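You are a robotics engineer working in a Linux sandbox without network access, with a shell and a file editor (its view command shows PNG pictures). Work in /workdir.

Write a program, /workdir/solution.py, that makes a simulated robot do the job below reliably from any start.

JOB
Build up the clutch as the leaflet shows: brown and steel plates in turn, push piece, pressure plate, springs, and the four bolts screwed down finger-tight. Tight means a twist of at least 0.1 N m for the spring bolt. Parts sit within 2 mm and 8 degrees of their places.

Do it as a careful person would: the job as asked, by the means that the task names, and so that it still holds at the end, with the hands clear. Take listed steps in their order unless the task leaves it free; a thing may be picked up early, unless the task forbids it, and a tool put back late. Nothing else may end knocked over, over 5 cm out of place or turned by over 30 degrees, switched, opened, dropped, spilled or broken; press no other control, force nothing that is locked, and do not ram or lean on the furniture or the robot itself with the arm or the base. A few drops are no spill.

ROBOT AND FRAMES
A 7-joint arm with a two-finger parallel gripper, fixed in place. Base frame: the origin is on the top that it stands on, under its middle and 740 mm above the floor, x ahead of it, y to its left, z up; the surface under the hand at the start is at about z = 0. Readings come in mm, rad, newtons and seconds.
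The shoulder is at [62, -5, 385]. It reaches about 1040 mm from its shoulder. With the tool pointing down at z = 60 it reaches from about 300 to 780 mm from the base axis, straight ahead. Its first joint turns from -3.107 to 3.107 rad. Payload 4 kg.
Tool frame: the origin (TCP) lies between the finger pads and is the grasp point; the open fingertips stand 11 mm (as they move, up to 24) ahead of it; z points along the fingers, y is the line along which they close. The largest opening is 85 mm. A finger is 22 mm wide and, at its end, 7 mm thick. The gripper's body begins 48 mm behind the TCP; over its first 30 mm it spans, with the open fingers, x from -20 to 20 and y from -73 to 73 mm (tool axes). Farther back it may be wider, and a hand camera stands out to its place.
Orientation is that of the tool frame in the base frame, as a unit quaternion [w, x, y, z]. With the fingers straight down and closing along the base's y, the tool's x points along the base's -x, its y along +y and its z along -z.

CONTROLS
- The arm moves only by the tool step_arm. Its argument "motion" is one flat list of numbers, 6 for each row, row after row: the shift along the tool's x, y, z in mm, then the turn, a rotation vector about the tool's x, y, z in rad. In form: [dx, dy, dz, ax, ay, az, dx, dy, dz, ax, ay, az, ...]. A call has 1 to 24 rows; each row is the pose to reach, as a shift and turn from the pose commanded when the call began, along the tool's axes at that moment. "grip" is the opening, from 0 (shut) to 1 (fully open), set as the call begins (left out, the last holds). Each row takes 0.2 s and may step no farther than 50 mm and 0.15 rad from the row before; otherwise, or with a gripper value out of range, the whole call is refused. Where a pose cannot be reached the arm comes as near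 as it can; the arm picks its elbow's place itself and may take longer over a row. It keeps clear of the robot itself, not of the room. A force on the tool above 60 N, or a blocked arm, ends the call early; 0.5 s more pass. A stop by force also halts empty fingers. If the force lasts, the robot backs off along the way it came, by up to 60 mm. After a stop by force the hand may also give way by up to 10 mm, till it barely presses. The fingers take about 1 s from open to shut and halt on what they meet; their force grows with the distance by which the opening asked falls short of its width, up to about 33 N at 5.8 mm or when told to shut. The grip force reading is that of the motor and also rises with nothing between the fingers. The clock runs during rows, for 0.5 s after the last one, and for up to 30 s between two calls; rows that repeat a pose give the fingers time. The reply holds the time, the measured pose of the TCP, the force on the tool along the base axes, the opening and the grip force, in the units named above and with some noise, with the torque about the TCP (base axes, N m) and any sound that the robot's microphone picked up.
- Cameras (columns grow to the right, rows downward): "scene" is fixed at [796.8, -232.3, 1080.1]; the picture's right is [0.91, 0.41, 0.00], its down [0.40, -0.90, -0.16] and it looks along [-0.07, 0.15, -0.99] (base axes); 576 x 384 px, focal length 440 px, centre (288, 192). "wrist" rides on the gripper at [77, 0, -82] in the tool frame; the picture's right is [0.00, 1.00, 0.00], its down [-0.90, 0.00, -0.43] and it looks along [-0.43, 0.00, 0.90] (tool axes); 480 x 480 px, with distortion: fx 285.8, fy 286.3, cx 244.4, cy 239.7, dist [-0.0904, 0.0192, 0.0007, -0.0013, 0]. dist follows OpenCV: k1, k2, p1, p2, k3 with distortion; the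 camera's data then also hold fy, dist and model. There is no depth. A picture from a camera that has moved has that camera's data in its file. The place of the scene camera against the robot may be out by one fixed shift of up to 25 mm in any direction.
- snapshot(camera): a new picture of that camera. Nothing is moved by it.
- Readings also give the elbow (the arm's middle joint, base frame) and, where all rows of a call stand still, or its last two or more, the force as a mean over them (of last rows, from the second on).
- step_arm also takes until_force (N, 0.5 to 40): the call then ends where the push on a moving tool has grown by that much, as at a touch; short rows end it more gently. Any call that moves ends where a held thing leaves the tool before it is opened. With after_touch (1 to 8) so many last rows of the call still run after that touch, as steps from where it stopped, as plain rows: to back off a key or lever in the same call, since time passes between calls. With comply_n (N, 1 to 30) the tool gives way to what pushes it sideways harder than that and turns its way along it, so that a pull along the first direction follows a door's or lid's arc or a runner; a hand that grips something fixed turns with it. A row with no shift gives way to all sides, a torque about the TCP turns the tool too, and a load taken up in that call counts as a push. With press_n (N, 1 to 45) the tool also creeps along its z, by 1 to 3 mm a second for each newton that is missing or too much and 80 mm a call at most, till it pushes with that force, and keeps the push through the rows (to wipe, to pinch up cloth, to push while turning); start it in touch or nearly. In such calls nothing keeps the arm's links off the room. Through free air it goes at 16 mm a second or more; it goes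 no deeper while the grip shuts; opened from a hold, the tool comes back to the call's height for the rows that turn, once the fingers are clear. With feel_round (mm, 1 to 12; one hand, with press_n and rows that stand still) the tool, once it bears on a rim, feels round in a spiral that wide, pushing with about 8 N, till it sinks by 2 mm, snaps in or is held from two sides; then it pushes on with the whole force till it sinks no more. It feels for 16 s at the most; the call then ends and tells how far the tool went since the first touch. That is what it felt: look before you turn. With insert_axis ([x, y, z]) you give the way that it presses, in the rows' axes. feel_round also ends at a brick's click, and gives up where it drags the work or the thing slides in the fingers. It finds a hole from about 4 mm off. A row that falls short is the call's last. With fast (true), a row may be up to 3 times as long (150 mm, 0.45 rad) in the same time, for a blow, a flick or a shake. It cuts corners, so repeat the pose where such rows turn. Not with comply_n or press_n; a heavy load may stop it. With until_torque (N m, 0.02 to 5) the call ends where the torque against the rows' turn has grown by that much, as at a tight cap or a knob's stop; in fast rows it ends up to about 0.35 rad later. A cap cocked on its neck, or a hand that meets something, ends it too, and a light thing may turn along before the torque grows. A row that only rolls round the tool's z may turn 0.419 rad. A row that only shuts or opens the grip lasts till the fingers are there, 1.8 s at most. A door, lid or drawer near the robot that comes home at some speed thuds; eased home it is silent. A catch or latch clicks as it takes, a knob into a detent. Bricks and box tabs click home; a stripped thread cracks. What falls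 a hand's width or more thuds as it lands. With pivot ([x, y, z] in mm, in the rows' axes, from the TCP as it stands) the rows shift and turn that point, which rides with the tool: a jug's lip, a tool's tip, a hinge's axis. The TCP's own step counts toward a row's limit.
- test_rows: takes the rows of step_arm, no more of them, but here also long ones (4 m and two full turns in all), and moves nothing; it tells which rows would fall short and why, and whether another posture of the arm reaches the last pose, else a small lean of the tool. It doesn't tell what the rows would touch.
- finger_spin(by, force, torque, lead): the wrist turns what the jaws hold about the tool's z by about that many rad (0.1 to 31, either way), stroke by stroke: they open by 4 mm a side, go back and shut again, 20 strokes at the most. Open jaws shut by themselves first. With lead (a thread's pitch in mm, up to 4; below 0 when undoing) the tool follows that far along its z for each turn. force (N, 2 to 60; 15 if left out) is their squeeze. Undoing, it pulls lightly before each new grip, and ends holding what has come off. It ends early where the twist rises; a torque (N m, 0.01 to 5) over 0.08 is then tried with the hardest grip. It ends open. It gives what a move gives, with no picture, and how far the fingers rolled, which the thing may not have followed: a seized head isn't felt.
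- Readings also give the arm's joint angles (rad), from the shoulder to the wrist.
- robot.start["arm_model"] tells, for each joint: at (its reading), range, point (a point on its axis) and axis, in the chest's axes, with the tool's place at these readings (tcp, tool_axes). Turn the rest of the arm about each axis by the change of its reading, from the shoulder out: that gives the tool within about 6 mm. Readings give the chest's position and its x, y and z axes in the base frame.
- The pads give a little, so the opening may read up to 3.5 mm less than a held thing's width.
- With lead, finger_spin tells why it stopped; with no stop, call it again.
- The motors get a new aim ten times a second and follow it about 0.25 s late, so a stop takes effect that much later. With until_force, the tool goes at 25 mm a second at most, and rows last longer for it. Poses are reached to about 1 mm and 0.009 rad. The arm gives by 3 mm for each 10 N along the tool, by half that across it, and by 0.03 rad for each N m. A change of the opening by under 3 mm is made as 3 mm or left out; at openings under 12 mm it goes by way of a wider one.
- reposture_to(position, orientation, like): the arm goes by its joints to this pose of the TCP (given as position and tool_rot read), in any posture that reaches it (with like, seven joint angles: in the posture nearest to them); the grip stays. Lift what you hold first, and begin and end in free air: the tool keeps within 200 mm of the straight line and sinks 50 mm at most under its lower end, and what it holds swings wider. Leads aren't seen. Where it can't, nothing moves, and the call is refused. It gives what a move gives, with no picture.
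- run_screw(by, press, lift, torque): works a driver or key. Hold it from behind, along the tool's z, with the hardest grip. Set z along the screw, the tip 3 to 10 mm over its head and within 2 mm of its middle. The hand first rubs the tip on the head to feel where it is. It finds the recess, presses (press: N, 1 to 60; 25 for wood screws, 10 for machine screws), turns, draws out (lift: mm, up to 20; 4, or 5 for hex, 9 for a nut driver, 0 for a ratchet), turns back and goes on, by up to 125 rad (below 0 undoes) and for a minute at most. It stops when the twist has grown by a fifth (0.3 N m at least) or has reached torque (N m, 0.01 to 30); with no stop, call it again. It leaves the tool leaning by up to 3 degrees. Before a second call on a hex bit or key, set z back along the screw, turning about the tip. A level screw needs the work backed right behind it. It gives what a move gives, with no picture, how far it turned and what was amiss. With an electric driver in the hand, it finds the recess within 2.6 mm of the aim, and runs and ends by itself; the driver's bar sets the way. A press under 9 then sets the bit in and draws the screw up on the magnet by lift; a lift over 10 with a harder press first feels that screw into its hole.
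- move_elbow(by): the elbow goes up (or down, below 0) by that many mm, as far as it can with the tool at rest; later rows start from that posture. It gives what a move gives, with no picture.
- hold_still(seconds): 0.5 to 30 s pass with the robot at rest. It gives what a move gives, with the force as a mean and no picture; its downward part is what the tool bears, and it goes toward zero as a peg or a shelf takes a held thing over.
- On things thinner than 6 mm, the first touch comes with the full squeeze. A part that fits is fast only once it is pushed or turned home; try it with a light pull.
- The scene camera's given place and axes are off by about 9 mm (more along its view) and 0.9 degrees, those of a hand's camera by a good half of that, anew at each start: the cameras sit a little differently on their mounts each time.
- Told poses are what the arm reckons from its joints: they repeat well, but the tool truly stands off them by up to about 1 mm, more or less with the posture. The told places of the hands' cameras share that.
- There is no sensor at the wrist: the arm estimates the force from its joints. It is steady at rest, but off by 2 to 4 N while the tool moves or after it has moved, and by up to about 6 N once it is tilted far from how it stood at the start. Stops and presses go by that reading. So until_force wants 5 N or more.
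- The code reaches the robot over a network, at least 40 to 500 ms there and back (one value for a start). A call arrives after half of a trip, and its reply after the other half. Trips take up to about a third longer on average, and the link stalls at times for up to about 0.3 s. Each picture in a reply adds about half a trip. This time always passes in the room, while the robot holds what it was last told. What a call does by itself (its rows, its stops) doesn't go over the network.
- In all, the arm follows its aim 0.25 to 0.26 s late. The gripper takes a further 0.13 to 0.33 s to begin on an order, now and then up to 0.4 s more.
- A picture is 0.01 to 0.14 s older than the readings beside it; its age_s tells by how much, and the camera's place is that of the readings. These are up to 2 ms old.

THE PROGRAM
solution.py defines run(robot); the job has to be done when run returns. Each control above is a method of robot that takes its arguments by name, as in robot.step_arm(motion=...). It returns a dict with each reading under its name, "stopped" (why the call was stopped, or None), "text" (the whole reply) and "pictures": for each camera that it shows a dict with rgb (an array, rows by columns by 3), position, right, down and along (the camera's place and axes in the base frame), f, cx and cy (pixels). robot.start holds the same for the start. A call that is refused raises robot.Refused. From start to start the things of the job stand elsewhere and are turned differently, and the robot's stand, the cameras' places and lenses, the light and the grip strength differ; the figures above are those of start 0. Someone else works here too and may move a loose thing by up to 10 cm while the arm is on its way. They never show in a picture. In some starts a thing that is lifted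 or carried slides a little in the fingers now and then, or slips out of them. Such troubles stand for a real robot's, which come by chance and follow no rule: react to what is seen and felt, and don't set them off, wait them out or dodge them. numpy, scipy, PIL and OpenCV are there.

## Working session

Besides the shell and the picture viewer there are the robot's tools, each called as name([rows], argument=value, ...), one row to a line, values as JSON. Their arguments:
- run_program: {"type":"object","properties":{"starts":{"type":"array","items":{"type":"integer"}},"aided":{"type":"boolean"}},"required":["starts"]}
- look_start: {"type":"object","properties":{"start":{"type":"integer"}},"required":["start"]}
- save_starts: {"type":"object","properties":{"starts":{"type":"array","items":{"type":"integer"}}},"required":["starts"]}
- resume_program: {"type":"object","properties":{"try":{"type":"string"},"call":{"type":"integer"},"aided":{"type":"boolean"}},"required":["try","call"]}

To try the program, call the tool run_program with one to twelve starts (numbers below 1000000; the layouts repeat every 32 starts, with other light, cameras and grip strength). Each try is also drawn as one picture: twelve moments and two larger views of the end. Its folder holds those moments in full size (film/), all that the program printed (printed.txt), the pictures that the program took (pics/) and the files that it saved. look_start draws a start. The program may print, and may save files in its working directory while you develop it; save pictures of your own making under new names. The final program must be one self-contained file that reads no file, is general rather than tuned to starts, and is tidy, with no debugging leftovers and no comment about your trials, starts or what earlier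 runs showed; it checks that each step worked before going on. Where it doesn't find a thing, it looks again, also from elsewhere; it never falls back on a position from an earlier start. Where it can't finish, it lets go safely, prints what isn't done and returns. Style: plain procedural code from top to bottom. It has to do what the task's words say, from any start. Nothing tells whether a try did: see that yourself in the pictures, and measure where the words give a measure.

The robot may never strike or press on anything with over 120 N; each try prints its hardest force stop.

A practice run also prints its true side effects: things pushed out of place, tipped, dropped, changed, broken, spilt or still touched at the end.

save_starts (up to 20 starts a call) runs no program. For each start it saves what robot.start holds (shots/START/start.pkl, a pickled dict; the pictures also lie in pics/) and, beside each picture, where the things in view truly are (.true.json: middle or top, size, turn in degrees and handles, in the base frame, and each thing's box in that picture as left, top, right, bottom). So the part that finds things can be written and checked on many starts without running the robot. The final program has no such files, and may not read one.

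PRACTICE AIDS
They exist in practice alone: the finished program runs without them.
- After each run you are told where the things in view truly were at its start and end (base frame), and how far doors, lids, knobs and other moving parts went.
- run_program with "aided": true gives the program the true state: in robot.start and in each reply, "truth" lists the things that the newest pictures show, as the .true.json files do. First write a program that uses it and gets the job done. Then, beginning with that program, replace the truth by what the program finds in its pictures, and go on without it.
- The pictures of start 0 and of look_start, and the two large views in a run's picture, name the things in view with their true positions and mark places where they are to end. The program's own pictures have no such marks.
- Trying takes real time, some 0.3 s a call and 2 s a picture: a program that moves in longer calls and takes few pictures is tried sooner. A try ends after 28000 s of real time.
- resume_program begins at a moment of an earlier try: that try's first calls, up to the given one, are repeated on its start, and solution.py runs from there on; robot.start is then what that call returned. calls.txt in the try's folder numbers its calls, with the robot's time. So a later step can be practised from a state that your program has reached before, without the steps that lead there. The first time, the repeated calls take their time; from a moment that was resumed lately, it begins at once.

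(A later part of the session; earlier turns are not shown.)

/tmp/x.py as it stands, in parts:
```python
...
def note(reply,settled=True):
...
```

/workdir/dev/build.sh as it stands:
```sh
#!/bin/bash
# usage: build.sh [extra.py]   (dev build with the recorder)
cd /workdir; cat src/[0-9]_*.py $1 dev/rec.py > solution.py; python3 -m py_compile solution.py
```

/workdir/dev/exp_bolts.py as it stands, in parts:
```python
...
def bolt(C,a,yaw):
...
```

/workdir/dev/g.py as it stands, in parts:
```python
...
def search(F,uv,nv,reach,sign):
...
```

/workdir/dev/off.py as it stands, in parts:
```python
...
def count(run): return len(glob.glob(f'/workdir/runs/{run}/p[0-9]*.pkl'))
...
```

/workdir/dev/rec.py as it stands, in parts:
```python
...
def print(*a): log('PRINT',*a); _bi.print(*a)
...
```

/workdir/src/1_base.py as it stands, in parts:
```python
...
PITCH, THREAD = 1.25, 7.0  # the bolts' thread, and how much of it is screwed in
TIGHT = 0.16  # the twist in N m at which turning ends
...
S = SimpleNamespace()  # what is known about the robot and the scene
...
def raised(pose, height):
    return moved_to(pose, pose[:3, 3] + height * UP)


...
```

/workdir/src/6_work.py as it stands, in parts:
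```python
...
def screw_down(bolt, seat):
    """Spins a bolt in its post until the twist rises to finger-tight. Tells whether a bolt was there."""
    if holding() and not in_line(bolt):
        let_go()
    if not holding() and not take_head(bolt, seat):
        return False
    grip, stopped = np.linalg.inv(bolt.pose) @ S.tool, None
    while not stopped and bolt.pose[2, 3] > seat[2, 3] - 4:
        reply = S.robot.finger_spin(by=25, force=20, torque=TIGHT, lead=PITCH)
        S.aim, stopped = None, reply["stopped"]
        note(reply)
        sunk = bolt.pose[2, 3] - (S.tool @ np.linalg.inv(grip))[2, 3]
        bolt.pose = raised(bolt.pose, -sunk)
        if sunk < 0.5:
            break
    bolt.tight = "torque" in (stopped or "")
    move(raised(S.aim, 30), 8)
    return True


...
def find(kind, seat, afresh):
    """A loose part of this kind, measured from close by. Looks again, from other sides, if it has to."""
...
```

View /workdir/runs/030_start138/film.png

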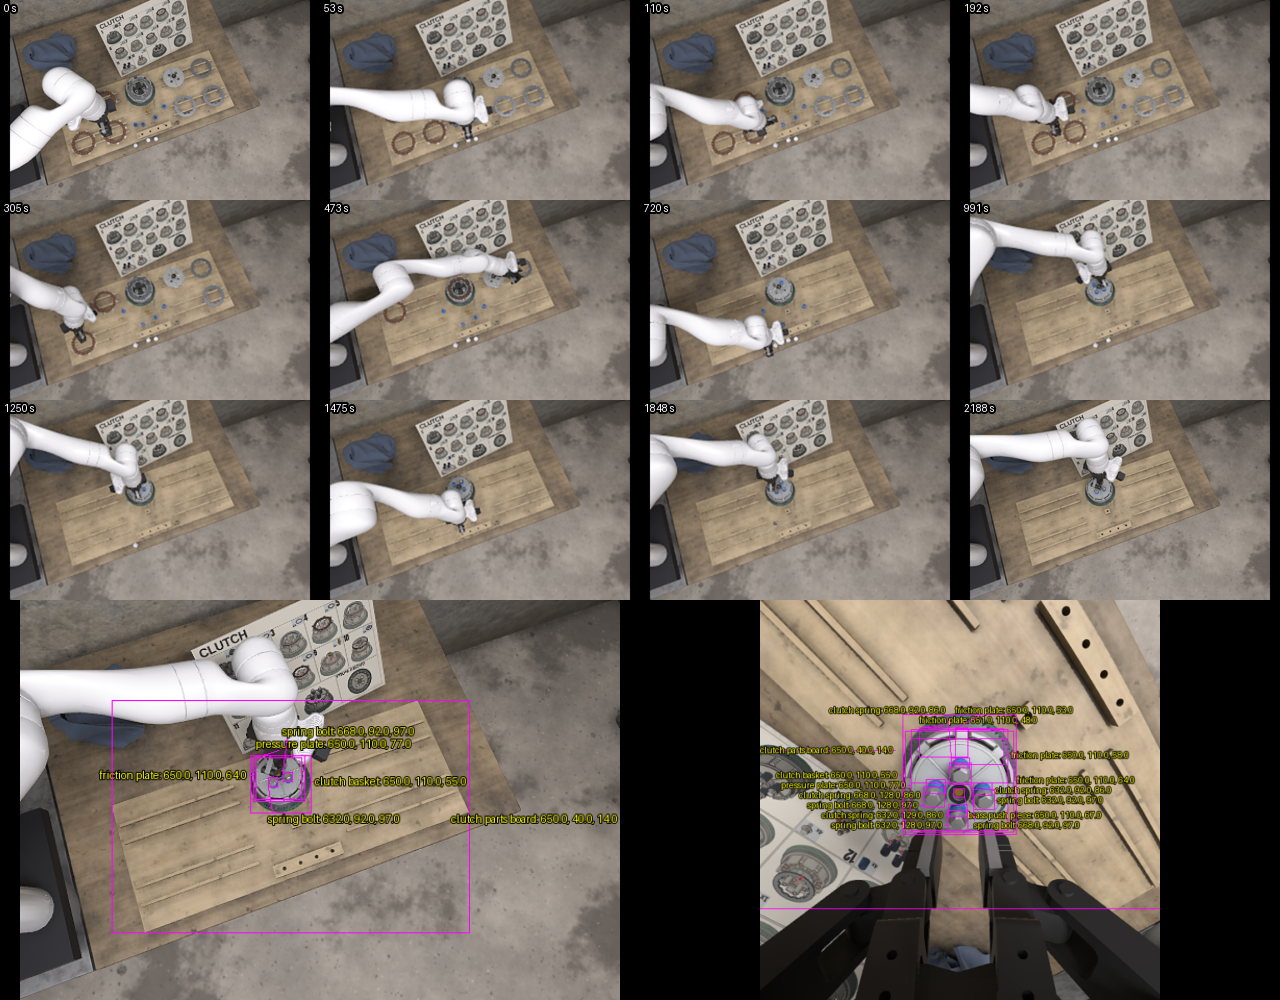

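```bash
cd /workdir; awk '{ if($4==p && $4!="finger_spin") n++; else { if(p!="") printf "%s%s ", substr(p,1,4), (n>1? "x" n:""); n=1; if($4=="finger_spin") printf "[%s:%s]",$1,int($2) } p=$4 } END{print ""}' <(tail -n +470 runs/030_start128/calls.txt) | sed 's/repo snap step snap step snap/LOOK/g' | fold -w 200; echo; grep finger_spin runs/029_start124/rec.txt | sed -E 's/screw_down.*lead.: 1.25\}//; s/ q \[[^]]*\]//' | cut -c1-250; grep -E "SCREWED|lower|DONE 1[3-7]" runs/029_start124/log.txt | tail -20
```

```text
snap LOOK repo step snap stepx16 [496:961]fing [497:1032]fing [498:1071]fing step repo stepx9 [510:1119]fing stepx3 repo step snap step snap step snap repo snap repo step snap stepx10 [536:1228]fing [
537:1300]fing [538:1342]fing step repo stepx9 [550:1374]fing step repo stepx9 [562:1402]fing stepx2 repo stepx8 [574:1431]fing step repo stepx8 [585:1461]fing stepx2 repo stepx8 [597:1495]fing step re
po stepx5 [605:1521]fing stepx3 repo step snap step snap step snap repo snap repo step snap stepx16 [637:1640]fing [638:1711]fing [639:1760]fing stepx4 repo step snap step snap step snap repo step sna
p repo step snap stepx19 [676:1884]fing [677:1955]fing [678:2004]fing stepx2 repo stepx8 [690:2036]fing stepx2 repo stepx9 [703:2063]fing stepx2 repo stepx10 [717:2094]fing stepx2 repo stepx8 [729:212
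1]fing stepx2 repo stepx5 [738:2145]fing stepx2 repo stepx5 [747:2169]fing 

530 896.4 finger_spin  [498.7 -42.9 131.5] w 22.1 F [-0.9, 0.5, 0.0] ['fingers rolled: 16.406', 'strokes: 6']
531 967.5 finger_spin  [498.3 -42.4 129.1] w 20.1 F [1.7, -0.1, 0.2] ['fingers rolled: 15.708', 'strokes: 6']
532 1005.3 finger_spin  [498.  -42.8 128.6] w 20.4 F [0.2, 0.3, -0.4] ['fingers rolled: 3.264', 'strokes: 4', 'stopped: it turns too hard, or the strokes slip, at about 0.13 N m']
543 1033.6 finger_spin  [497.8 -42.9 129. ] w 20.1 F [-0.5, -1.0, -0.5] ['fingers rolled: 0.297', 'strokes: 2', 'stopped: the twist at the wrist rose to the torque asked for']
583 1153.8 finger_spin  [549.2 -42.7 130. ] w 20.1 F [0.5, 1.4, -0.1] ['fingers rolled: 16.755', 'strokes: 6']
584 1225.2 finger_spin  [548.9 -42.1 128.3] w 20.1 F [0.2, 1.0, -0.8] ['fingers rolled: 15.533', 'strokes: 6']
585 1264.7 finger_spin  [549.1 -43.1 128.1] w 20.4 F [0.8, 1.2, -0.5] ['fingers rolled: 4.154', 'strokes: 4', 'stopped: it turns too hard, or the strokes slip, at about 0.15 N m']
597 1294.0 finger_spin  [548.1 -43.1 127.3] w 22.1 F [-0.9, 0.6, 0.1] ['fingers rolled: 0.035', 'strokes: 2', 'stopped: the twist at the wrist rose to the torque asked for']
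627 1401.4 finger_spin  [523.5 -68.3 132.5] w 20.1 F [-0.5, -0.4, 0.6] ['fingers rolled: 16.406', 'strokes: 6']
628 1472.5 finger_spin  [523.5 -68.3 130. ] w 20.1 F [0.2, 1.4, 0.7] ['fingers rolled: 15.708', 'strokes: 6']
629 1511.7 finger_spin  [523.6 -68.2 129.7] w 20.1 F [-0.4, 0.8, 0.4] ['fingers rolled: 5.62', 'strokes: 4', 'stopped: the twist at the wrist rose to the torque asked for']
638 1542.2 finger_spin  [523.2 -68.7 130.8] w 23.1 F [0.5, -0.5, -1.1] ['fingers rolled: 0.559', 'strokes: 2', 'stopped: the twist at the wrist rose to the torque asked for']
650 1569.8 finger_spin  [523.2 -68.3 130.7] w 22.1 F [0.3, -1.2, 1.0] ['fingers rolled: 0.733', 'strokes: 2', 'stopped: the twist at the wrist rose to the torque asked for']
662 1594.6 finger_spin  [522.4 -68.7 130.6] w 20.7 F [0.2, 1.2, 0.1] ['fingers rolled: 0.035', 'strokes: 2', 'stopped: the twist at the wrist rose to the torque asked for']
672 1617.6 finger_spin  [523.5 -68.3 130.1] w 22.1 F [-0.3, 0.6, -0.4] ['fingers rolled: 0.192', 'strokes: 2', 'stopped: the twist at the wrist rose to the torque asked for']
681 1645.6 finger_spin  [523.8 -68.6 129.8] w 21.1 F [-1.3, -0.1, 0.7] ['fingers rolled: 0.209', 'strokes: 2', 'stopped: the twist at the wrist rose to the torque asked for']
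714 1753.4 finger_spin  [524.2 -17.1 130.9] w 20.1 F [-0.4, -0.1, -0.2] ['fingers rolled: 16.581', 'strokes: 6']
715 1824.8 finger_spin  [524.2 -17.2 129.2] w 20.1 F [-1.4, 0.9, 0.8] ['fingers rolled: 15.708', 'strokes: 6']
716 1865.1 finger_spin  [524.4 -16.5 128.9] w 20.4 F [-0.6, 0.2, 0.2] ['fingers rolled: 5.061', 'strokes: 4', 'stopped: it turns too hard, or the strokes slip, at about 0.15 N m']
725 1895.3 finger_spin  [523.5 -17.4 129.5] w 21.8 F [0.9, -0.4, -0.2] ['fingers rolled: 0.035', 'strokes: 2', 'stopped: the twist at the wrist rose to the torque asked for']
[529 834s p124]   lower True 1.1
[533 1007s p124]   SCREWED True False [ 18.23  17.89 101.75]
[544 1035s p124]   SCREWED True True [ 18.    18.   101.55]
[544 1035s p124] DONE 14 bolt
[573 1079s p129]   lower True 0.3
[586 1266s p129]   SCREWED True False [-18.  -18.  100.7]
[598 1296s p129]   SCREWED True True [-18.  -18.  100.5]
[598 1296s p129] DONE 15 bolt
[626 1338s p134]   lower True 1.3
[630 1513s p134]   SCREWED True True [-18.27  17.64 102.93]
[639 1544s p134]   SCREWED True True [-18.    18.   103.03]
[651 1571s p134]   SCREWED True True [-18.    18.   103.23]
[663 1596s p134]   SCREWED True True [-18.    18.   103.03]
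[673 1619s p134]   SCREWED True True [-18.    18.   102.93]
[682 1647s p134]   SCREWED True True [-18.    18.   101.63]
[682 1647s p134] DONE 16 bolt
[713 1690s p139]   lower True 0.1
[717 1867s p139]   SCREWED True False [ 17.93 -18.84 101.76]
[726 1897s p139]   SCREWED True True [ 18.   -18.   101.66]
[726 1897s p139] DONE 17 bolt
```

```bash
cd /workdir; cat > dev/t_spin.py <<'E'
import glob,re,collections,numpy as np
tot=[];pat=collections.Counter();odd=[];T=[];tr=[]
for d in sorted(glob.glob('/workdir/runs/02[0-9]_start*')):
    try: R=open(d+'/rec.txt').read().split('\n'); L=open(d+'/log.txt').read()
    except OSError: continue
    done=[int(m[1]) for m in re.finditer(r'\[(\d+) \S+ \S+ DONE \d+ bolt',L)]
    sp=[(int(l.split()[0]),float(m[1]),'T' if 'torque asked' in l else 'h' if 'too hard' in l else 'x' if 'stopped' in l else '.',l) for l in R if 'finger_spin' in l and (m:=re.search(r'fingers rolled: ([-\d.]+)',l))]
    T+=[float(m[1]) for s in sp if (m:=re.search(r'about ([\d.]+) N',s[3]))]
    odd+=[(d[-14:],l[l.find("['"):][:160]) for l in R if 'finger_spin' in l and ('fingers rolled' not in l or ('stopped' in l and 'torque asked' not in l and 'too hard' not in l))]
    for a,b in zip([0]+done,done):
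        s=[x for x in sp if a<x[0]<=b]; p=''.join(x[2] for x in s); pat[p]+=1
        k=p.find('T'); r=sum(x[1] for x in s[:k+1]); tot.append(r)
        if not 33<r<40: odd.append((d[-14:],b,p,[x[1] for x in s]))
    tr+=[float(m[1]) for m in re.finditer(r'SCREWED True True \[\s*\S+\s+\S+\s+([\d.]+)',L)]
print(len(tot),np.percentile(tot,[0,5,50,95,100])); print(pat); print(collections.Counter(T)); print(np.percentile(tr,[0,5,50,95,100]))
for o in odd: print(o)
E
python3 dev/t_spin.py; grep -h "lower True" runs/02[0-9]_start*/log.txt | awk '{print $NF}' | sort -n | awk '{a[NR]=$1} END{print NR,a[1],a[int(NR*.05)],a[int(NR/2)],a[int(NR*.95)],a[NR]}'
```

```text
179 [35.675  36.0393 37.175  38.4023 40.893 ]
Counter({'..T': 110, '..hT': 67, '..TT': 1, '..TTTTTT': 1})
Counter({0.14: 25, 0.15: 13, 0.13: 11, 0.12: 9, 0.11: 7, 0.1: 2})
[ 96.8    98.152  99.71  102.544 103.23 ]
('/024_start2028', 716, '..hT', [16.581, 15.533, 5.061, 3.718])
179 -1.0 -0.4 0.6 1.6 2.8
```

```bash
cd /workdir; cp solution.py bak/clean_030.py; cat > solution.py <<'E'
def run(robot):
    r = robot.finger_spin(by=1, force=20, torque=0.16, lead=1.25)
    print({k: v for k, v in r.items() if k not in ("pictures", "text")})
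E
grep -h finger_spin runs/029_start124/rec.txt | head -1 | cut -c1-200; grep -rn "fingers rolled" dev bak --include=*.py | head
```

```text
530 896.4 finger_spin screw_down<g<advance<put_on {'by': 25, 'force': 20, 'torque': 0.16, 'lead': 1.25} [498.7 -42.9 131.5] w 22.1 F [-0.9, 0.5, 0.0] q [ 0.5   0.91  0.96  1.89 -0.95  0.91 -2.9 ] ['fi
dev/t_spin.py:7:    sp=[(int(l.split()[0]),float(m[1]),'T' if 'torque asked' in l else 'h' if 'too hard' in l else 'x' if 'stopped' in l else '.',l) for l in R if 'finger_spin' in l and (m:=re.search(r'fingers rolled: ([-\d.]+)',l))]
dev/t_spin.py:9:    odd+=[(d[-14:],l[l.find("['"):][:160]) for l in R if 'finger_spin' in l and ('fingers rolled' not in l or ('stopped' in l and 'torque asked' not in l and 'too hard' not in l))]
```

resume_program(try="030_start135", call=2)

```text
start 135: the program ran to its end; ended at 11 s after 1 calls; force stops 0; side effects: none; picture: runs/031_start135/film.png
truly, at the start (base frame, mm): friction plate middle [470.0, -38.0, 24.0], turned 0.0 degrees; steel clutch plate middle [830.0, -38.0, 23.0], turned 7.0 degrees; friction plate middle [320.0, -38.0, 24.0], turned 14.0 degrees; steel clutch plate middle [980.0, -38.0, 23.0], turned 21.0 degrees; friction plate middle [470.0, 118.0, 24.0], turned 28.0 degrees; steel clutch plate middle [980.0, 118.0, 23.0], turned 35.0 degrees; friction plate middle [320.0, 118.0, 24.0], turned 42.0 degrees; brass push piece middle [650.0, 0.0, 31.0], turned 0.0 degrees; pressure plate middle [830.0, 118.0, 34.0], turned 0.0 degrees; clutch spring middle [642.0, -60.0, 25.0], turned -77.0 degrees; clutch spring middle [743.0, 2.0, 25.0], turned 164.0 degrees; clutch spring middle [693.0, -64.0, 25.0], turned 66.0 degrees; clutch spring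 middle [749.0, 115.0, 25.0], turned 82.0 degrees; spring bolt middle [719.0, -134.0, 11.0], turned 144.0 degrees; spring bolt middle [556.0, -138.0, 13.0], turned -126.0 degrees; spring bolt middle [653.0, -134.0, 13.0], turned -167.0 degrees
truly, at the end (base frame, mm): friction plate middle [470.0, -38.0, 24.0], turned 0.0 degrees; steel clutch plate middle [830.0, -38.0, 23.0], turned 7.0 degrees; friction plate middle [320.0, -38.0, 24.0], turned 14.0 degrees; steel clutch plate middle [980.0, -38.0, 23.0], turned 21.0 degrees; friction plate middle [470.0, 118.0, 24.0], turned 28.0 degrees; steel clutch plate middle [980.0, 118.0, 23.0], turned 35.0 degrees; friction plate middle [320.0, 118.0, 24.0], turned 42.0 degrees; brass push piece middle [650.0, 0.0, 31.0], turned 0.0 degrees; pressure plate middle [830.0, 118.0, 34.0], turned 0.0 degrees; clutch spring middle [642.0, -60.0, 25.0], turned -77.0 degrees; clutch spring middle [743.0, 2.0, 25.0], turned 164.0 degrees; clutch spring middle [693.0, -64.0, 25.0], turned 66.0 degrees; clutch spring middle [749.0, 115.0, 25.0], turned 82.0 degrees; spring bolt middle [719.0, -134.0, 11.0], turned 144.0 degrees; spring bolt middle [556.0, -138.0, 13.0], turned -126.0 degrees; spring bolt middle [653.0, -134.0, 13.0], turned -167.0 degrees
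{'stopped': 'the jaws are shut, and hold nothing', 'time_s': 11.4, 'position': [589.5, 127.8, 216.9], 'tool_rot': [-0.001, 0.993, 0.119, -0.001], 'force': [0.3, -0.3, -0.4], 'mean force': [0.26, -0.31, -0.39], 'ft_torque': [0.24, -0.05, 0.07], 'width': 0.0, 'finger_force': 29.4, 'joint angles': [0.232, 0.733, -0.002, 1.412, 0.0, 0.998, 0.005], 'elbow': [335.0, 60.1, 697.9], 'chest position': [0.1, -0.1, 384.9], 'chest axes': [[1.0, 0.0, 0.0], [0.0, 1.0, 0.0], [0.0, 0.0, 1.0]], 'fingers rolled': 0.0, 'strokes': 0}
```

```bash
cd /workdir; python3 - <<'E'
def sub(f,a,b):
    s=open(f).read(); assert s.count(a)==1,(f,a); open(f,'w').write(s.replace(a,b))
sub('src/6_work.py','''    grip, stopped = np.linalg.inv(bolt.pose) @ S.tool, None
    while not stopped and bolt.pose[2, 3] > seat[2, 3] - 4:
        reply = S.robot.finger_spin(by=25, force=20, torque=TIGHT, lead=PITCH)
        S.aim, stopped = None, reply["stopped"]
        note(reply)
        sunk = bolt.pose[2, 3] - (S.tool @ np.linalg.inv(grip))[2, 3]
        bolt.pose = raised(bolt.pose, -sunk)
        if sunk < 0.5:
            break
    bolt.tight = "torque" in (stopped or "")
''','''    for _ in range(5):
        reply = S.robot.finger_spin(by=25, force=20, torque=TIGHT, lead=PITCH)
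        S.aim, height = None, S.tool[2, 3]
        note(reply)
        bolt.pose = raised(bolt.pose, -PITCH * reply["fingers rolled"] / (2 * np.pi))
        if reply["stopped"] or S.tool[2, 3] > height - 0.5:
            break
    bolt.tight = "torque" in (reply["stopped"] or "")
''')
E
sed -n '/^def screw_down/,/^# ---/p' src/6_work.py; python3 - <<'E'
import glob,re,numpy as np
# how far the tool sank in each full call of finger_spin
D=[]
for d in sorted(glob.glob('/workdir/runs/02[0-9]_start*')):
    try: R=[l for l in open(d+'/rec.txt') if ' pic ' not in l]
    except OSError: continue
    z=lambda l: float(re.search(r'\} \[\s*\S+\s+\S+\s+(\S+?)\s*\]',l)[1])
    D+=[z(a)-z(b) for a,b in zip(R,R[1:]) if 'finger_spin' in b and 'stopped' not in b]
print(len(D),np.percentile(D,[0,1,5,50,95,100]))
E
```

```text
def screw_down(bolt, seat):
    """Spins a bolt in its post until the twist rises to finger-tight. Tells whether a bolt was there."""
    if holding() and not in_line(bolt):
        let_go()
    if not holding() and not take_head(bolt, seat):
        return False
    for _ in range(5):
        reply = S.robot.finger_spin(by=25, force=20, torque=TIGHT, lead=PITCH)
        S.aim, height = None, S.tool[2, 3]
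        note(reply)
        bolt.pose = raised(bolt.pose, -PITCH * reply["fingers rolled"] / (2 * np.pi))
        if reply["stopped"] or S.tool[2, 3] > height - 0.5:
            break
    bolt.tight = "torque" in (reply["stopped"] or "")
    move(raised(S.aim, 30), 8)
    return True


# ---------------------------------------------------------------- the job
358 [1.1 1.4 1.8 2.9 4.  5.4]
```

```bash
cd /workdir; dev/build.sh; cat dev/stat.py | head -30
```

```text
import re,sys,glob
for d in sorted(sum((glob.glob(f'/workdir/runs/{r}_start*') for r in sys.argv[1:]),[])):
    o=[];cur='steady'
    for l in open(d+'/log.txt'):
        m=re.search(r'plan (\w+) .* w([\d.]+)/\S+ tilt (\d+)->(\d+)',l)
        if m: cur=f"{ {'21':'F','17.5':'B','15.5':'T','25.5':'P','11.7':'u','11.8':'u','17.7':'R','7.8':'K','25':'e','19.5':'s','13':'b','20.6':'r','6':'k','18':'R','7':'K'}[m[2]]}{m[3]}"+('*' if m[1]=='rest' else '')
        if 'close True' in l: o.append(' '+cur)
        if 'close False' in l: o.append(' '+cur+'(nogrip)')
        m=re.search(r'held .* q([\d.]+) \|err \[(.*?)\] L(\d+)',l)
        if m and (int(m[3])>2 or float(m[1])<.5): o.append(f':L{m[3]}'+('?' if float(m[1])<.5 else ''))
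        if 'FORCED' in l: o.append('!F')
        if ' DRAG' in l: o.append('!drag'+'?'*('None' in l))
        if 'PUT_BACK' in l: o.append('!back')
        if 'BASKET' in l: o.append(' bk?' if 'UNSEEN' in l else ' BK')
        if 'CARRY FAILED' in l: o.append('!DROP')
        if 'lower False' in l: o.append('!miss')
        if 'SLIDE_HOME' in l: o.append('!slide')
        if 'FEEL_IN' in l: o.append('!feel')
        if 'exam False' in l: o.append(' ?ex')
        if 'SURVEY' in l and o: o.append(' SV')
        if 'plan NONE' in l: o.append(' NONE')
        if 'SCREWED' in l and 'True True' not in l: o.append('!loose')
        if 'Traceback' in l: o.append(' CRASH')
        if 'Not finished' in l: o.append(' ***FAIL')
    print(d.split('/')[-1]+':',re.sub(r'( \S+|![a-z]+|:L\d+\??)(\1)+',lambda m:m[1]+'x%d'%(len(m[0])//len(m[1])),''.join(o))[:700])
```

run_program(starts=[140,141,142,143,145,146,147,148,149,167])

```text
start 140: the program ran to its end; ended at 1983 s after 843 calls; force stops 0; side effects: none; picture: runs/032_start140/film.png
truly, at the start (base frame, mm): friction plate middle [755.0, -65.0, 24.0], turned 135.0 degrees; steel clutch plate middle [501.0, 190.0, 23.0], turned 142.0 degrees; friction plate middle [861.0, -171.0, 24.0], turned 149.0 degrees; steel clutch plate middle [395.0, 296.0, 23.0], turned 156.0 degrees; friction plate middle [645.0, -175.0, 24.0], turned 163.0 degrees; steel clutch plate middle [284.0, 185.0, 23.0], turned 170.0 degrees; friction plate middle [751.0, -281.0, 24.0], turned 177.0 degrees; brass push piece middle [564.0, 59.0, 30.0], turned 84.0 degrees; pressure plate middle [390.0, 79.0, 34.0], turned 135.0 degrees; clutch spring middle [684.0, 12.0, 25.0], turned 135.0 degrees; clutch spring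 middle [648.0, 47.0, 25.0], turned -175.0 degrees; clutch spring middle [622.0, 96.0, 25.0], turned 137.0 degrees; clutch spring middle [578.0, 118.0, 25.0], turned -75.0 degrees; spring bolt middle [736.0, 83.0, 13.0], turned -32.0 degrees; spring bolt middle [677.0, 151.0, 13.0], turned -138.0 degrees; spring bolt middle [704.0, 117.0, 13.0], turned 47.0 degrees
truly, at the end (base frame, mm): friction plate middle [523.0, -42.0, 48.0], turned 135.0 degrees; friction plate middle [523.0, -42.0, 64.0], turned -90.0 degrees; brass push piece middle [523.0, -43.0, 67.0], turned 99.0 degrees; pressure plate middle [523.0, -43.0, 77.0], turned 134.0 degrees; clutch spring middle [524.0, -17.0, 86.0], turned 148.0 degrees; clutch spring middle [498.0, -42.0, 86.0], turned 159.0 degrees; clutch spring middle [548.0, -43.0, 86.0], turned 126.0 degrees; clutch spring middle [523.0, -67.0, 86.0], turned -79.0 degrees; spring bolt middle [523.0, -68.0, 97.0], turned -52.0 degrees; spring bolt middle [549.0, -42.0, 97.0], turned -69.0 degrees; spring bolt middle [498.0, -42.0, 97.0], turned 32.0 degrees; spring bolt middle [523.0, -17.0, 97.0], turned 29.0 degrees; clutch basket middle [523.0, -42.0, 55.0], turned 135.0 degrees; clutch parts board middle [573.0, 7.0, 14.0], turned 135.0 degrees; clutch leaflet middle [324.0, -199.0, 133.0], turned 129.0 degrees
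The clutch is built up and its four bolts are finger-tight.

start 141: the program ran to its end; ended at 1762 s after 673 calls; force stops 0; side effects: none; picture: runs/032_start141/film.png
truly, at the start (base frame, mm): friction plate middle [470.0, -38.0, 24.0], turned 0.0 degrees; steel clutch plate middle [830.0, -38.0, 23.0], turned 7.0 degrees; friction plate middle [320.0, -38.0, 24.0], turned 14.0 degrees; steel clutch plate middle [980.0, -38.0, 23.0], turned 21.0 degrees; friction plate middle [470.0, 118.0, 24.0], turned 28.0 degrees; steel clutch plate middle [980.0, 118.0, 23.0], turned 35.0 degrees; friction plate middle [320.0, 118.0, 24.0], turned 42.0 degrees; brass push piece middle [650.0, 0.0, 31.0], turned 0.0 degrees; pressure plate middle [830.0, 118.0, 34.0], turned 0.0 degrees; clutch spring middle [612.0, -32.0, 25.0], turned -14.0 degrees; clutch spring middle [703.0, 2.0, 25.0], turned 48.0 degrees; clutch spring middle [658.0, -42.0, 25.0], turned -43.0 degrees; clutch spring middle [725.0, -42.0, 25.0], turned 150.0 degrees; spring bolt middle [569.0, -125.0, 13.0], turned 59.0 degrees; spring bolt middle [669.0, -95.0, 27.0], turned -54.0 degrees; spring bolt middle [723.0, -135.0, 13.0], turned -131.0 degrees
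truly, at the end (base frame, mm): friction plate middle [650.0, 110.0, 58.0], turned 45.0 degrees; friction plate middle [650.0, 110.0, 64.0], turned 45.0 degrees; brass push piece middle [650.0, 110.0, 67.0], turned -2.0 degrees; pressure plate middle [650.0, 109.0, 77.0], turned -1.0 degrees; clutch spring middle [633.0, 128.0, 86.0], turned -6.0 degrees; clutch spring middle [668.0, 92.0, 86.0], turned 86.0 degrees; clutch spring middle [668.0, 128.0, 86.0], turned -42.0 degrees; clutch spring middle [632.0, 92.0, 86.0], turned 154.0 degrees; spring bolt middle [668.0, 92.0, 97.0], turned 17.0 degrees; spring bolt middle [632.0, 92.0, 97.0], turned -94.0 degrees; spring bolt middle [632.0, 128.0, 97.0], turned -156.0 degrees; spring bolt middle [668.0, 128.0, 97.0], turned 6.0 degrees; clutch basket middle [650.0, 110.0, 55.0], turned 0.0 degrees; clutch parts board middle [650.0, 40.0, 14.0], turned 0.0 degrees; clutch leaflet middle [728.0, 367.0, 133.0], turned 2.0 degrees
The clutch is built up and its four bolts are finger-tight.

start 142: the program ran to its end; ended at 2160 s after 841 calls; force stops 0; side effects: none; picture: runs/032_start142/film.png
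truly, at the start (base frame, mm): friction plate middle [470.0, -38.0, 24.0], turned 0.0 degrees; steel clutch plate middle [830.0, -38.0, 23.0], turned 7.0 degrees; friction plate middle [320.0, -38.0, 24.0], turned 14.0 degrees; steel clutch plate middle [980.0, -38.0, 23.0], turned 21.0 degrees; friction plate middle [470.0, 118.0, 24.0], turned 28.0 degrees; steel clutch plate middle [980.0, 118.0, 23.0], turned 35.0 degrees; friction plate middle [320.0, 118.0, 24.0], turned 42.0 degrees; brass push piece middle [650.0, 0.0, 31.0], turned 0.0 degrees; pressure plate middle [830.0, 118.0, 34.0], turned 0.0 degrees; clutch spring middle [575.0, -42.0, 25.0], turned 0.0 degrees; clutch spring middle [625.0, -42.0, 25.0], turned 50.0 degrees; clutch spring middle [714.0, 10.0, 25.0], turned -112.0 degrees; clutch spring middle [725.0, -42.0, 25.0], turned 150.0 degrees; spring bolt middle [590.0, -95.0, 27.0], turned 0.0 degrees; spring bolt middle [545.0, -140.0, 13.0], turned -57.0 degrees; spring bolt middle [611.0, -139.0, 13.0], turned -39.0 degrees
truly, at the end (base frame, mm): friction plate middle [651.0, 110.0, 48.0], turned 0.0 degrees; friction plate middle [650.0, 110.0, 53.0], turned 90.0 degrees; friction plate middle [650.0, 110.0, 58.0], turned 45.0 degrees; friction plate middle [650.0, 110.0, 64.0], turned 45.0 degrees; brass push piece middle [650.0, 110.0, 67.0], turned -110.0 degrees; pressure plate middle [650.0, 110.0, 77.0], turned 90.0 degrees; clutch spring middle [632.0, 129.0, 86.0], turned 1.0 degrees; clutch spring middle [668.0, 128.0, 86.0], turned 66.0 degrees; clutch spring middle [668.0, 92.0, 86.0], turned -97.0 degrees; clutch spring middle [631.0, 92.0, 86.0], turned 157.0 degrees; spring bolt middle [632.0, 128.0, 97.0],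 turned -17.0 degrees; spring bolt middle [668.0, 92.0, 97.0], turned -80.0 degrees; spring bolt middle [632.0, 92.0, 97.0], turned -24.0 degrees; spring bolt middle [668.0, 128.0, 97.0], turned -94.0 degrees; clutch basket middle [650.0, 110.0, 55.0], turned 0.0 degrees; clutch parts board middle [650.0, 40.0, 14.0], turned 0.0 degrees
The clutch is built up and its four bolts are finger-tight.

start 143: the program ran to its end; ended at 2003 s after 816 calls; force stops 0; side effects: none; picture: runs/032_start143/film.png
truly, at the start (base frame, mm): friction plate middle [470.0, -38.0, 24.0], turned 0.0 degrees; steel clutch plate middle [830.0, -38.0, 23.0], turned 7.0 degrees; friction plate middle [320.0, -38.0, 24.0], turned 14.0 degrees; steel clutch plate middle [980.0, -38.0, 23.0], turned 21.0 degrees; friction plate middle [470.0, 118.0, 24.0], turned 28.0 degrees; steel clutch plate middle [980.0, 118.0, 23.0], turned 35.0 degrees; friction plate middle [320.0, 118.0, 24.0], turned 42.0 degrees; brass push piece middle [594.0, 8.0, 30.0], turned 16.0 degrees; pressure plate middle [830.0, 118.0, 34.0], turned 0.0 degrees; clutch spring middle [575.0, -42.0, 25.0], turned 0.0 degrees; clutch spring middle [625.0, -42.0, 25.0], turned 50.0 degrees; clutch spring middle [675.0, -42.0, 25.0], turned 100.0 degrees; clutch spring middle [741.0, -57.0, 25.0], turned 105.0 degrees; spring bolt middle [650.0, -135.0, 13.0], turned 58.0 degrees; spring bolt middle [444.0, -137.0, 13.0], turned 145.0 degrees; spring bolt middle [565.0, -151.0, 11.0], turned -142.0 degrees
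truly, at the end (base frame, mm): friction plate middle [650.0, 110.0, 64.0], turned 45.0 degrees; pressure plate middle [650.0, 110.0, 77.0], turned 89.0 degrees; clutch spring middle [632.0, 127.0, 86.0], turned 49.0 degrees; clutch spring middle [632.0, 91.0, 86.0], turned 59.0 degrees; clutch spring middle [668.0, 128.0, 86.0], turned 108.0 degrees; clutch spring middle [668.0, 92.0, 86.0], turned 111.0 degrees; spring bolt middle [668.0, 128.0, 97.0], turned 105.0 degrees; spring bolt middle [632.0, 128.0, 97.0], turned 136.0 degrees; spring bolt middle [565.0, -151.0, 11.0], turned -142.0 degrees; spring bolt middle [632.0, 92.0, 97.0], turned -30.0 degrees; clutch parts board middle [650.0, 40.0, 14.0], turned 0.0 degrees; clutch basket middle [650.0, 110.0, 55.0], turned 0.0 degrees
Not finished: no loose bolt was found. Still to be fitted: 1 x bolt.

start 145: the program ran to its end; ended at 1849 s after 652 calls; force stops 0; side effects: none; picture: runs/032_start145/film.png
truly, at the start (base frame, mm): friction plate middle [470.0, -38.0, 24.0], turned 0.0 degrees; steel clutch plate middle [830.0, -38.0, 23.0], turned 7.0 degrees; friction plate middle [320.0, -38.0, 24.0], turned 14.0 degrees; steel clutch plate middle [980.0, -38.0, 23.0], turned 21.0 degrees; friction plate middle [470.0, 118.0, 24.0], turned 28.0 degrees; steel clutch plate middle [980.0, 118.0, 23.0], turned 35.0 degrees; friction plate middle [320.0, 118.0, 24.0], turned 42.0 degrees; brass push piece middle [675.0, 7.0, 30.0], turned -86.0 degrees; pressure plate middle [830.0, 118.0, 34.0], turned 0.0 degrees; clutch spring middle [563.0, -65.0, 25.0], turned 32.0 degrees; clutch spring middle [625.0, -42.0, 25.0], turned 50.0 degrees; clutch spring middle [687.0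, -39.0, 25.0], turned -74.0 degrees; clutch spring middle [725.0, -42.0, 25.0], turned 150.0 degrees; spring bolt middle [734.0, -136.0, 13.0], turned -156.0 degrees; spring bolt middle [619.0, -124.0, 13.0], turned 91.0 degrees; spring bolt middle [670.0, -95.0, 27.0], turned 0.0 degrees
truly, at the end (base frame, mm): friction plate middle [650.0, 110.0, 48.0], turned 0.0 degrees; friction plate middle [650.0, 111.0, 53.0], turned 90.0 degrees; friction plate middle [650.0, 110.0, 58.0], turned 45.0 degrees; friction plate middle [651.0, 110.0, 64.0], turned 45.0 degrees; brass push piece middle [650.0, 110.0, 67.0], turned -46.0 degrees; pressure plate middle [650.0, 111.0, 77.0], turned 90.0 degrees; clutch spring middle [633.0, 128.0, 86.0], turned 40.0 degrees; clutch spring middle [668.0, 129.0, 86.0], turned 49.0 degrees; clutch spring middle [668.0, 92.0, 86.0], turned -85.0 degrees; clutch spring middle [632.0, 93.0, 86.0], turned 154.0 degrees; spring bolt middle [632.0, 128.0, 97.0], turned 177.0 degrees; spring bolt middle [632.0, 92.0, 97.0], turned 70.0 degrees; spring bolt middle [668.0, 128.0, 97.0], turned 40.0 degrees; spring bolt middle [668.0, 92.0, 97.0], turned -83.0 degrees; clutch basket middle [650.0, 110.0, 55.0], turned 0.0 degrees; clutch parts board middle [650.0, 40.0, 14.0], turned 0.0 degrees
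The clutch is built up and its four bolts are finger-tight.

start 146: the program ran to its end; ended at 1978 s after 789 calls; force stops 0; side effects: none; picture: runs/032_start146/film.png
truly, at the start (base frame, mm): friction plate middle [470.0, -38.0, 24.0], turned 0.0 degrees; steel clutch plate middle [830.0, -38.0, 23.0], turned 7.0 degrees; friction plate middle [320.0, -38.0, 24.0], turned 14.0 degrees; steel clutch plate middle [980.0, -38.0, 23.0], turned 21.0 degrees; friction plate middle [470.0, 118.0, 24.0], turned 28.0 degrees; steel clutch plate middle [980.0, 118.0, 23.0], turned 35.0 degrees; friction plate middle [320.0, 118.0, 24.0], turned 42.0 degrees; brass push piece middle [692.0, 8.0, 30.0], turned 49.0 degrees; pressure plate middle [830.0, 118.0, 34.0], turned 0.0 degrees; clutch spring middle [575.0, -42.0, 25.0], turned 0.0 degrees; clutch spring middle [625.0, -42.0, 25.0], turned 50.0 degrees; clutch spring middle [675.0, -42.0, 25.0], turned 100.0 degrees; clutch spring middle [725.0, -42.0, 25.0], turned 150.0 degrees; spring bolt middle [590.0, -95.0, 27.0], turned 0.0 degrees; spring bolt middle [671.0, -140.0, 13.0], turned 82.0 degrees; spring bolt middle [670.0, -95.0, 27.0], turned 0.0 degrees
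truly, at the end (base frame, mm): friction plate middle [651.0, 110.0, 48.0], turned 0.0 degrees; friction plate middle [650.0, 110.0, 53.0], turned 90.0 degrees; friction plate middle [650.0, 110.0, 58.0], turned 45.0 degrees; friction plate middle [650.0, 109.0, 64.0], turned 45.0 degrees; brass push piece middle [650.0, 109.0, 67.0], turned 32.0 degrees; pressure plate middle [650.0, 110.0, 77.0], turned -1.0 degrees; clutch spring middle [633.0, 127.0, 86.0], turned -38.0 degrees; clutch spring middle [668.0, 127.0, 86.0], turned 67.0 degrees; clutch spring middle [632.0, 91.0, 86.0], turned 111.0 degrees; clutch spring middle [668.0, 92.0, 86.0], turned 153.0 degrees; spring bolt middle [632.0, 128.0, 97.0], turned -27.0 degrees; spring bolt middle [668.0, 128.0, 97.0], turned 117.0 degrees; spring bolt middle [632.0, 92.0, 97.0], turned -14.0 degrees; spring bolt middle [668.0, 92.0, 97.0], turned -27.0 degrees; clutch basket middle [650.0, 110.0, 55.0], turned 0.0 degrees; clutch parts board middle [650.0, 40.0, 14.0], turned 0.0 degrees
The clutch is built up and its four bolts are finger-tight.

start 147: the program ran to its end; ended at 1836 s after 634 calls; force stops 0; side effects: none; picture: runs/032_start147/film.png
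truly, at the start (base frame, mm): friction plate middle [470.0, -38.0, 24.0], turned 0.0 degrees; steel clutch plate middle [830.0, -38.0, 23.0], turned 7.0 degrees; friction plate middle [320.0, -38.0, 24.0], turned 14.0 degrees; steel clutch plate middle [980.0, -38.0, 23.0], turned 21.0 degrees; friction plate middle [470.0, 118.0, 24.0], turned 28.0 degrees; steel clutch plate middle [980.0, 118.0, 23.0], turned 35.0 degrees; friction plate middle [320.0, 118.0, 24.0], turned 42.0 degrees; brass push piece middle [587.0, 8.0, 30.0], turned -28.0 degrees; pressure plate middle [830.0, 118.0, 34.0], turned 0.0 degrees; clutch spring middle [577.0, -32.0, 25.0], turned 4.0 degrees; clutch spring middle [747.0, -1.0, 25.0], turned -174.0 degrees; clutch spring middle [675.0, -42.0, 25.0], turned 100.0 degrees; clutch spring middle [714.0, -20.0, 25.0], turned -2.0 degrees; spring bolt middle [604.0, -131.0, 13.0], turned 93.0 degrees; spring bolt middle [520.0, -140.0, 13.0], turned -100.0 degrees; spring bolt middle [760.0, -128.0, 13.0], turned -48.0 degrees
truly, at the end (base frame, mm): friction plate middle [651.0, 110.0, 48.0], turned 0.0 degrees; friction plate middle [650.0, 109.0, 53.0], turned 90.0 degrees; friction plate middle [650.0, 110.0, 58.0], turned 45.0 degrees; friction plate middle [650.0, 110.0, 64.0], turned 45.0 degrees; brass push piece middle [650.0, 109.0, 67.0], turned -28.0 degrees; pressure plate middle [650.0, 110.0, 77.0], turned -90.0 degrees; clutch spring middle [632.0, 128.0, 86.0], turned 17.0 degrees; clutch spring middle [668.0, 91.0, 86.0], turned -172.0 degrees; clutch spring middle [668.0, 128.0, 86.0], turned 112.0 degrees; clutch spring middle [632.0, 91.0, 86.0], turned -9.0 degrees; spring bolt middle [668.0, 128.0,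 97.0], turned 125.0 degrees; spring bolt middle [668.0, 92.0, 97.0], turned -99.0 degrees; spring bolt middle [632.0, 128.0, 97.0], turned -58.0 degrees; spring bolt middle [632.0, 92.0, 97.0], turned -8.0 degrees; clutch basket middle [650.0, 110.0, 55.0], turned 0.0 degrees; clutch parts board middle [650.0, 40.0, 14.0], turned 0.0 degrees
The clutch is built up and its four bolts are finger-tight.

start 148: the program ran to its end; ended at 1844 s after 697 calls; force stops 0; side effects: none; picture: runs/032_start148/film.png
truly, at the start (base frame, mm): friction plate middle [470.0, -38.0, 24.0], turned 0.0 degrees; steel clutch plate middle [830.0, -38.0, 23.0], turned 7.0 degrees; friction plate middle [320.0, -38.0, 24.0], turned 14.0 degrees; steel clutch plate middle [980.0, -38.0, 23.0], turned 21.0 degrees; friction plate middle [470.0, 118.0, 24.0], turned 28.0 degrees; steel clutch plate middle [980.0, 118.0, 23.0], turned 35.0 degrees; friction plate middle [320.0, 118.0, 24.0], turned 42.0 degrees; brass push piece middle [667.0, 1.0, 30.0], turned -132.0 degrees; pressure plate middle [830.0, 118.0, 34.0], turned 0.0 degrees; clutch spring middle [575.0, -42.0, 25.0], turned 0.0 degrees; clutch spring middle [625.0, -42.0, 25.0], turned 50.0 degrees; clutch spring middle [675.0, -42.0, 25.0], turned 100.0 degrees; clutch spring middle [751.0, 147.0, 25.0], turned 1.0 degrees; spring bolt middle [539.0, -138.0, 13.0], turned -146.0 degrees; spring bolt middle [643.0, -139.0, 13.0], turned 48.0 degrees; spring bolt middle [670.0, -95.0, 27.0], turned 0.0 degrees
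truly, at the end (base frame, mm): friction plate middle [651.0, 110.0, 48.0], turned 0.0 degrees; friction plate middle [650.0, 111.0, 53.0], turned 90.0 degrees; friction plate middle [650.0, 110.0, 58.0], turned 45.0 degrees; friction plate middle [650.0, 110.0, 64.0], turned 45.0 degrees; brass push piece middle [650.0, 110.0, 67.0], turned -140.0 degrees; pressure plate middle [650.0, 110.0, 77.0], turned 90.0 degrees; clutch spring middle [632.0, 129.0, 86.0], turned 12.0 degrees; clutch spring middle [633.0, 92.0, 86.0], turned 48.0 degrees; clutch spring middle [668.0, 128.0, 86.0], turned 112.0 degrees; clutch spring middle [668.0, 92.0, 86.0], turned -2.0 degrees; spring bolt middle [632.0, 128.0, 97.0], turned -170.0 degrees; spring bolt middle [668.0, 128.0, 97.0], turned 95.0 degrees; spring bolt middle [632.0, 92.0, 97.0], turned -28.0 degrees; spring bolt middle [668.0, 92.0, 97.0], turned 32.0 degrees; clutch basket middle [650.0, 110.0, 55.0], turned 0.0 degrees; clutch parts board middle [650.0, 40.0, 14.0], turned 0.0 degrees
The clutch is built up and its four bolts are finger-tight.

start 149: the program ran to its end; ended at 1794 s after 626 calls; force stops 0; side effects: none; picture: runs/032_start149/film.png
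truly, at the start (base frame, mm): friction plate middle [755.0, -65.0, 24.0], turned 135.0 degrees; steel clutch plate middle [501.0, 190.0, 23.0], turned 142.0 degrees; friction plate middle [861.0, -171.0, 24.0], turned 149.0 degrees; steel clutch plate middle [394.0, 296.0, 23.0], turned 156.0 degrees; friction plate middle [645.0, -175.0, 24.0], turned 163.0 degrees; steel clutch plate middle [284.0, 185.0, 23.0], turned 170.0 degrees; friction plate middle [751.0, -281.0, 24.0], turned 177.0 degrees; brass push piece middle [574.0, 64.0, 30.0], turned 130.0 degrees; pressure plate middle [390.0, 79.0, 34.0], turned 135.0 degrees; clutch spring middle [684.0, 12.0, 25.0], turned 135.0 degrees; clutch spring middle [660.0, 42.0, 25.0], turned -123.0 degrees; clutch spring middle [613.0, 83.0, 25.0], turned -125.0 degrees; clutch spring middle [545.0, 94.0, 25.0], turned 92.0 degrees; spring bolt middle [684.0, 142.0, 13.0], turned 136.0 degrees; spring bolt middle [778.0, 41.0, 13.0], turned -56.0 degrees; spring bolt middle [841.0, -24.0, 13.0], turned 110.0 degrees
truly, at the end (base frame, mm): friction plate middle [524.0, -42.0, 53.0], turned -135.0 degrees; friction plate middle [523.0, -42.0, 58.0], turned 180.0 degrees; friction plate middle [523.0, -43.0, 64.0], turned 180.0 degrees; brass push piece middle [523.0, -42.0, 67.0], turned 172.0 degrees; pressure plate middle [523.0, -42.0, 77.0], turned 136.0 degrees; clutch spring middle [523.0, -68.0, 86.0], turned 143.0 degrees; clutch spring middle [549.0, -42.0, 86.0], turned -114.0 degrees; clutch spring middle [499.0, -43.0, 86.0], turned -134.0 degrees; clutch spring middle [524.0, -17.0, 86.0], turned 71.0 degrees; spring bolt middle [498.0, -42.0, 97.0], turned 159.0 degrees; spring bolt middle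 [523.0, -68.0, 97.0], turned -85.0 degrees; spring bolt middle [523.0, -17.0, 97.0], turned 37.0 degrees; spring bolt middle [549.0, -42.0, 97.0], turned -43.0 degrees; clutch basket middle [523.0, -42.0, 55.0], turned 135.0 degrees; clutch parts board middle [573.0, 7.0, 14.0], turned 135.0 degrees; clutch leaflet middle [327.0, -238.0, 133.0], turned 148.0 degrees
The clutch is built up and its four bolts are finger-tight.

start 167: the program ran to its end; ended at 2026 s after 686 calls; force stops 0; side effects: none; picture: runs/032_start167/film.png
truly, at the start (base frame, mm): friction plate middle [470.0, -38.0, 24.0], turned 0.0 degrees; steel clutch plate middle [830.0, -38.0, 23.0], turned 7.0 degrees; friction plate middle [320.0, -38.0, 24.0], turned 14.0 degrees; steel clutch plate middle [980.0, -38.0, 23.0], turned 21.0 degrees; friction plate middle [470.0, 118.0, 24.0], turned 28.0 degrees; steel clutch plate middle [980.0, 118.0, 23.0], turned 35.0 degrees; friction plate middle [320.0, 118.0, 24.0], turned 42.0 degrees; brass push piece middle [650.0, 0.0, 31.0], turned 0.0 degrees; pressure plate middle [830.0, 118.0, 34.0], turned 0.0 degrees; clutch spring middle [642.0, -60.0, 25.0], turned -77.0 degrees; clutch spring middle [743.0, 2.0, 25.0], turned 164.0 degrees; clutch spring middle [693.0, -64.0, 25.0], turned 66.0 degrees; clutch spring middle [749.0, 115.0, 25.0], turned 82.0 degrees; spring bolt middle [719.0, -134.0, 11.0], turned 144.0 degrees; spring bolt middle [556.0, -138.0, 13.0], turned -126.0 degrees; spring bolt middle [653.0, -134.0, 13.0], turned -167.0 degrees
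truly, at the end (base frame, mm): friction plate middle [651.0, 110.0, 53.0], turned 90.0 degrees; friction plate middle [650.0, 110.0, 58.0], turned 45.0 degrees; friction plate middle [650.0, 110.0, 64.0], turned 45.0 degrees; brass push piece middle [650.0, 110.0, 67.0], turned -1.0 degrees; pressure plate middle [650.0, 110.0, 77.0], turned 0.0 degrees; clutch spring middle [668.0, 128.0, 86.0], turned -64.0 degrees; clutch spring middle [632.0, 128.0, 86.0], turned 172.0 degrees; clutch spring middle [632.0, 92.0, 86.0], turned 66.0 degrees; clutch spring middle [667.0, 92.0, 86.0], turned 82.0 degrees; spring bolt middle [632.0, 92.0, 97.0], turned 15.0 degrees; spring bolt middle [632.0, 128.0, 97.0], turned 168.0 degrees; spring bolt middle [668.0, 128.0, 97.0], turned -153.0 degrees; spring bolt middle [668.0, 92.0, 97.0], turned -73.0 degrees; clutch basket middle [650.0, 110.0, 55.0], turned 0.0 degrees; clutch parts board middle [650.0, 40.0, 14.0], turned 0.0 degrees; clutch leaflet middle [771.0, 366.0, 133.0], turned 9.0 degrees
The clutch is built up and its four bolts are finger-tight.
```

```bash
cd /workdir; python3 dev/stat.py 032; grep -E "SURVEY|cal " runs/032_start143/log.txt | cut -c1-420; grep -A30 "DONE 16" runs/032_start143/log.txt | grep -v SURVEY | cut -c1-150; grep -h "SCREWED True True" runs/032_*/log.txt | tr -d ']' | awk '{print $NF}' | sort -n | sed -n '1p;$p'; grep -h cpu runs/032*/log.txt | awk '{printf "%s ",$NF}'
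```

```text
032_start140:  steady F0 T20 F20 T20 F0 T19!DROP SV T30!back T20 F10 u0 P10 s0x3 s2 b0x2!DROP SV r12* r12 b0!DROP SV b0 b1
032_start141:  F0 T10 F30 T42 F0 T42 F10 u0 P10 s0x4 b0!loosex2 b0x2!DROP SV b0
032_start142:  F0 T10 F30 T42!DROP SV T42 F0 T42 F10 u0!DROP SV ?ex u0* u51* u0 P20 s1 s0x3 b0!miss!feel!miss!feel!loosex2 b0!loosex3
032_start143:  ?ex SV F0 T10 F20 T42 F0 T49 F30 u2 P20 s0x4 ?ex b3!loose ?ex b0!loose ?ex b10 ?exx4 SV ?exx4 SV ?exx4 SV ?exx4 ***FAIL
032_start145:  F0 T10 F30 T41 F0 T42 F10 u0 P20 s0x4 b2!loose b0!loose b0x2
032_start146:  F0 T10!DROP SV T20 F30!DROP SV F30 T42!DROP SV T33 F0 T42 F30 u0 P10 s0x4 b0!loosex2 b0x2!DROP SV b0!loose
032_start147:  F0 T10 F30 T42 F0 T42 F30 u0 P20 s0x2 ?ex SV s0x2 b0!loose b3 b8 b0
032_start148:  F0 T10 F20 T41 F0 T42 F10 u4 P20 s0x4 b0x3 r0* r12!DROP SV r12
032_start149:  F0 T20 F20 T20 F10 T20 F0 u0 P10 s0x4 b0!loose b0x2 b20!loose
032_start167:  F0 T10 F30 T42 F0 T49 F30 u3 P10 s0x4 b0!loose r12* r0!loose b3 b0
[21 49s p11] cal [649.9  109.25  -0.  ] -0.06 mount [-2.08  5.05  0.38] [-0.52  0.27 -0.21]
[41 78s p21] SURVEY pr(179,8,22) fr(-330,8,25) fr(-180,-148,25) fr(-330,-148,25) fr(-180,8,24) st(330,8,22) st(179,-148,24) st(329,-148,23) sp(91,-167,25) sp(-25,-152,25) sp(-76,-152,26) sp(25,-152,27) pu(-57,-102,28) bo(-206,-247,17) bo(-0,-245,16) bo(59,-205,31) bo(-202,-222,14 L38 q0.31)
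[67 146s p34] SURVEY pr(179,8,23) fr(-330,-148,25) fr(-330,8,25) fr(-180,8,24) fr(-181,-148,24) st(330,8,22) st(330,-148,23) st(179,-148,24) sp(24,-152,25) sp(-25,-152,26) sp(90,-167,24) sp(-75,-152,26) pu(-56,-103,28 q0.60) bo(-207,-247,16) bo(-0,-245,17 L6) bo(59,-205,30) bo(35,-198,36 L63 q0.23)
[73 186s p34] cal [649.9  109.25  -0.56] -0.06 mount [-2.08  4.81  0.88] [-0.52  0.27 -0.21]
[705 1738s p169] SURVEY bo(-257,-221,12 L38 q0.18)
[747 1833s p190] SURVEY bo(-187,-225,11 L63 q0.26)
[789 1931s p211] SURVEY bo(75,-200,26 L147 q0.22)
[659 1653s p147] DONE 16 bolt
[667 1665s p150]  exam False bolt [ 0.   0.  99.3] L0 y0 q0.38
[673 1691s p153]  exam False bolt [  34.9 -197.9   36.4] L63 y-13 q0.01
[679 1700s p156]  exam False bolt [-200.8 -220.2   11.8] L174 y28 q0.01
[685 1708s p159]  exam False bolt [-257.3 -221.1   13.4] L37 y-8 q0.01
[711 1754s p172]  exam False bolt [ 0.   0.  99.3] L0 y0 q0.33
[717 1784s p175]  exam False bolt [-257.3 -220.6   12.9] L38 y-4 q0.01
[723 1793s p178]  exam False bolt [-281.4 -219.2   11.7] L84 y-5 q0.03
[729 1802s p181]  exam False bolt [-199.2 -219.7   12. ] L180 y22 q0.05
[753 1849s p193]  exam False bolt [ 0.   0.  99.3] L0 y0 q0.41
[759 1880s p196]  exam False bolt [-186.9 -225.    11.2] L63 y19 q0.06
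[765 1889s p199]  exam False bolt [  47.  -209.9   27.4] L0 y14 q0.04
[771 1900s p202]  exam False bolt [-254.3 -221.3   11.7] L38 y2 q0.08
[795 1948s p214]  exam False bolt [ 0.   0.  99.3] L0 y0 q0.40
[802 1975s p217]  exam False bolt [  75.2 -199.8   26.4] L147 y20 q0.05
[808 1983s p220]  exam False bolt [  45.2 -209.3   26. ] L18 y3 q0.03
[815 1998s p223]  exam False bolt [ 377.3 -201.9   24.1] L63 y-21 q0.05
[815 1998s p223] PRINT Not finished: no loose bolt was found. Still to be fitted: 1 x bolt.
[816 2003s p223] cpu 359 MB 335
98.01
101.86
322 323 335 335 324 337 332 329 330 329 
```

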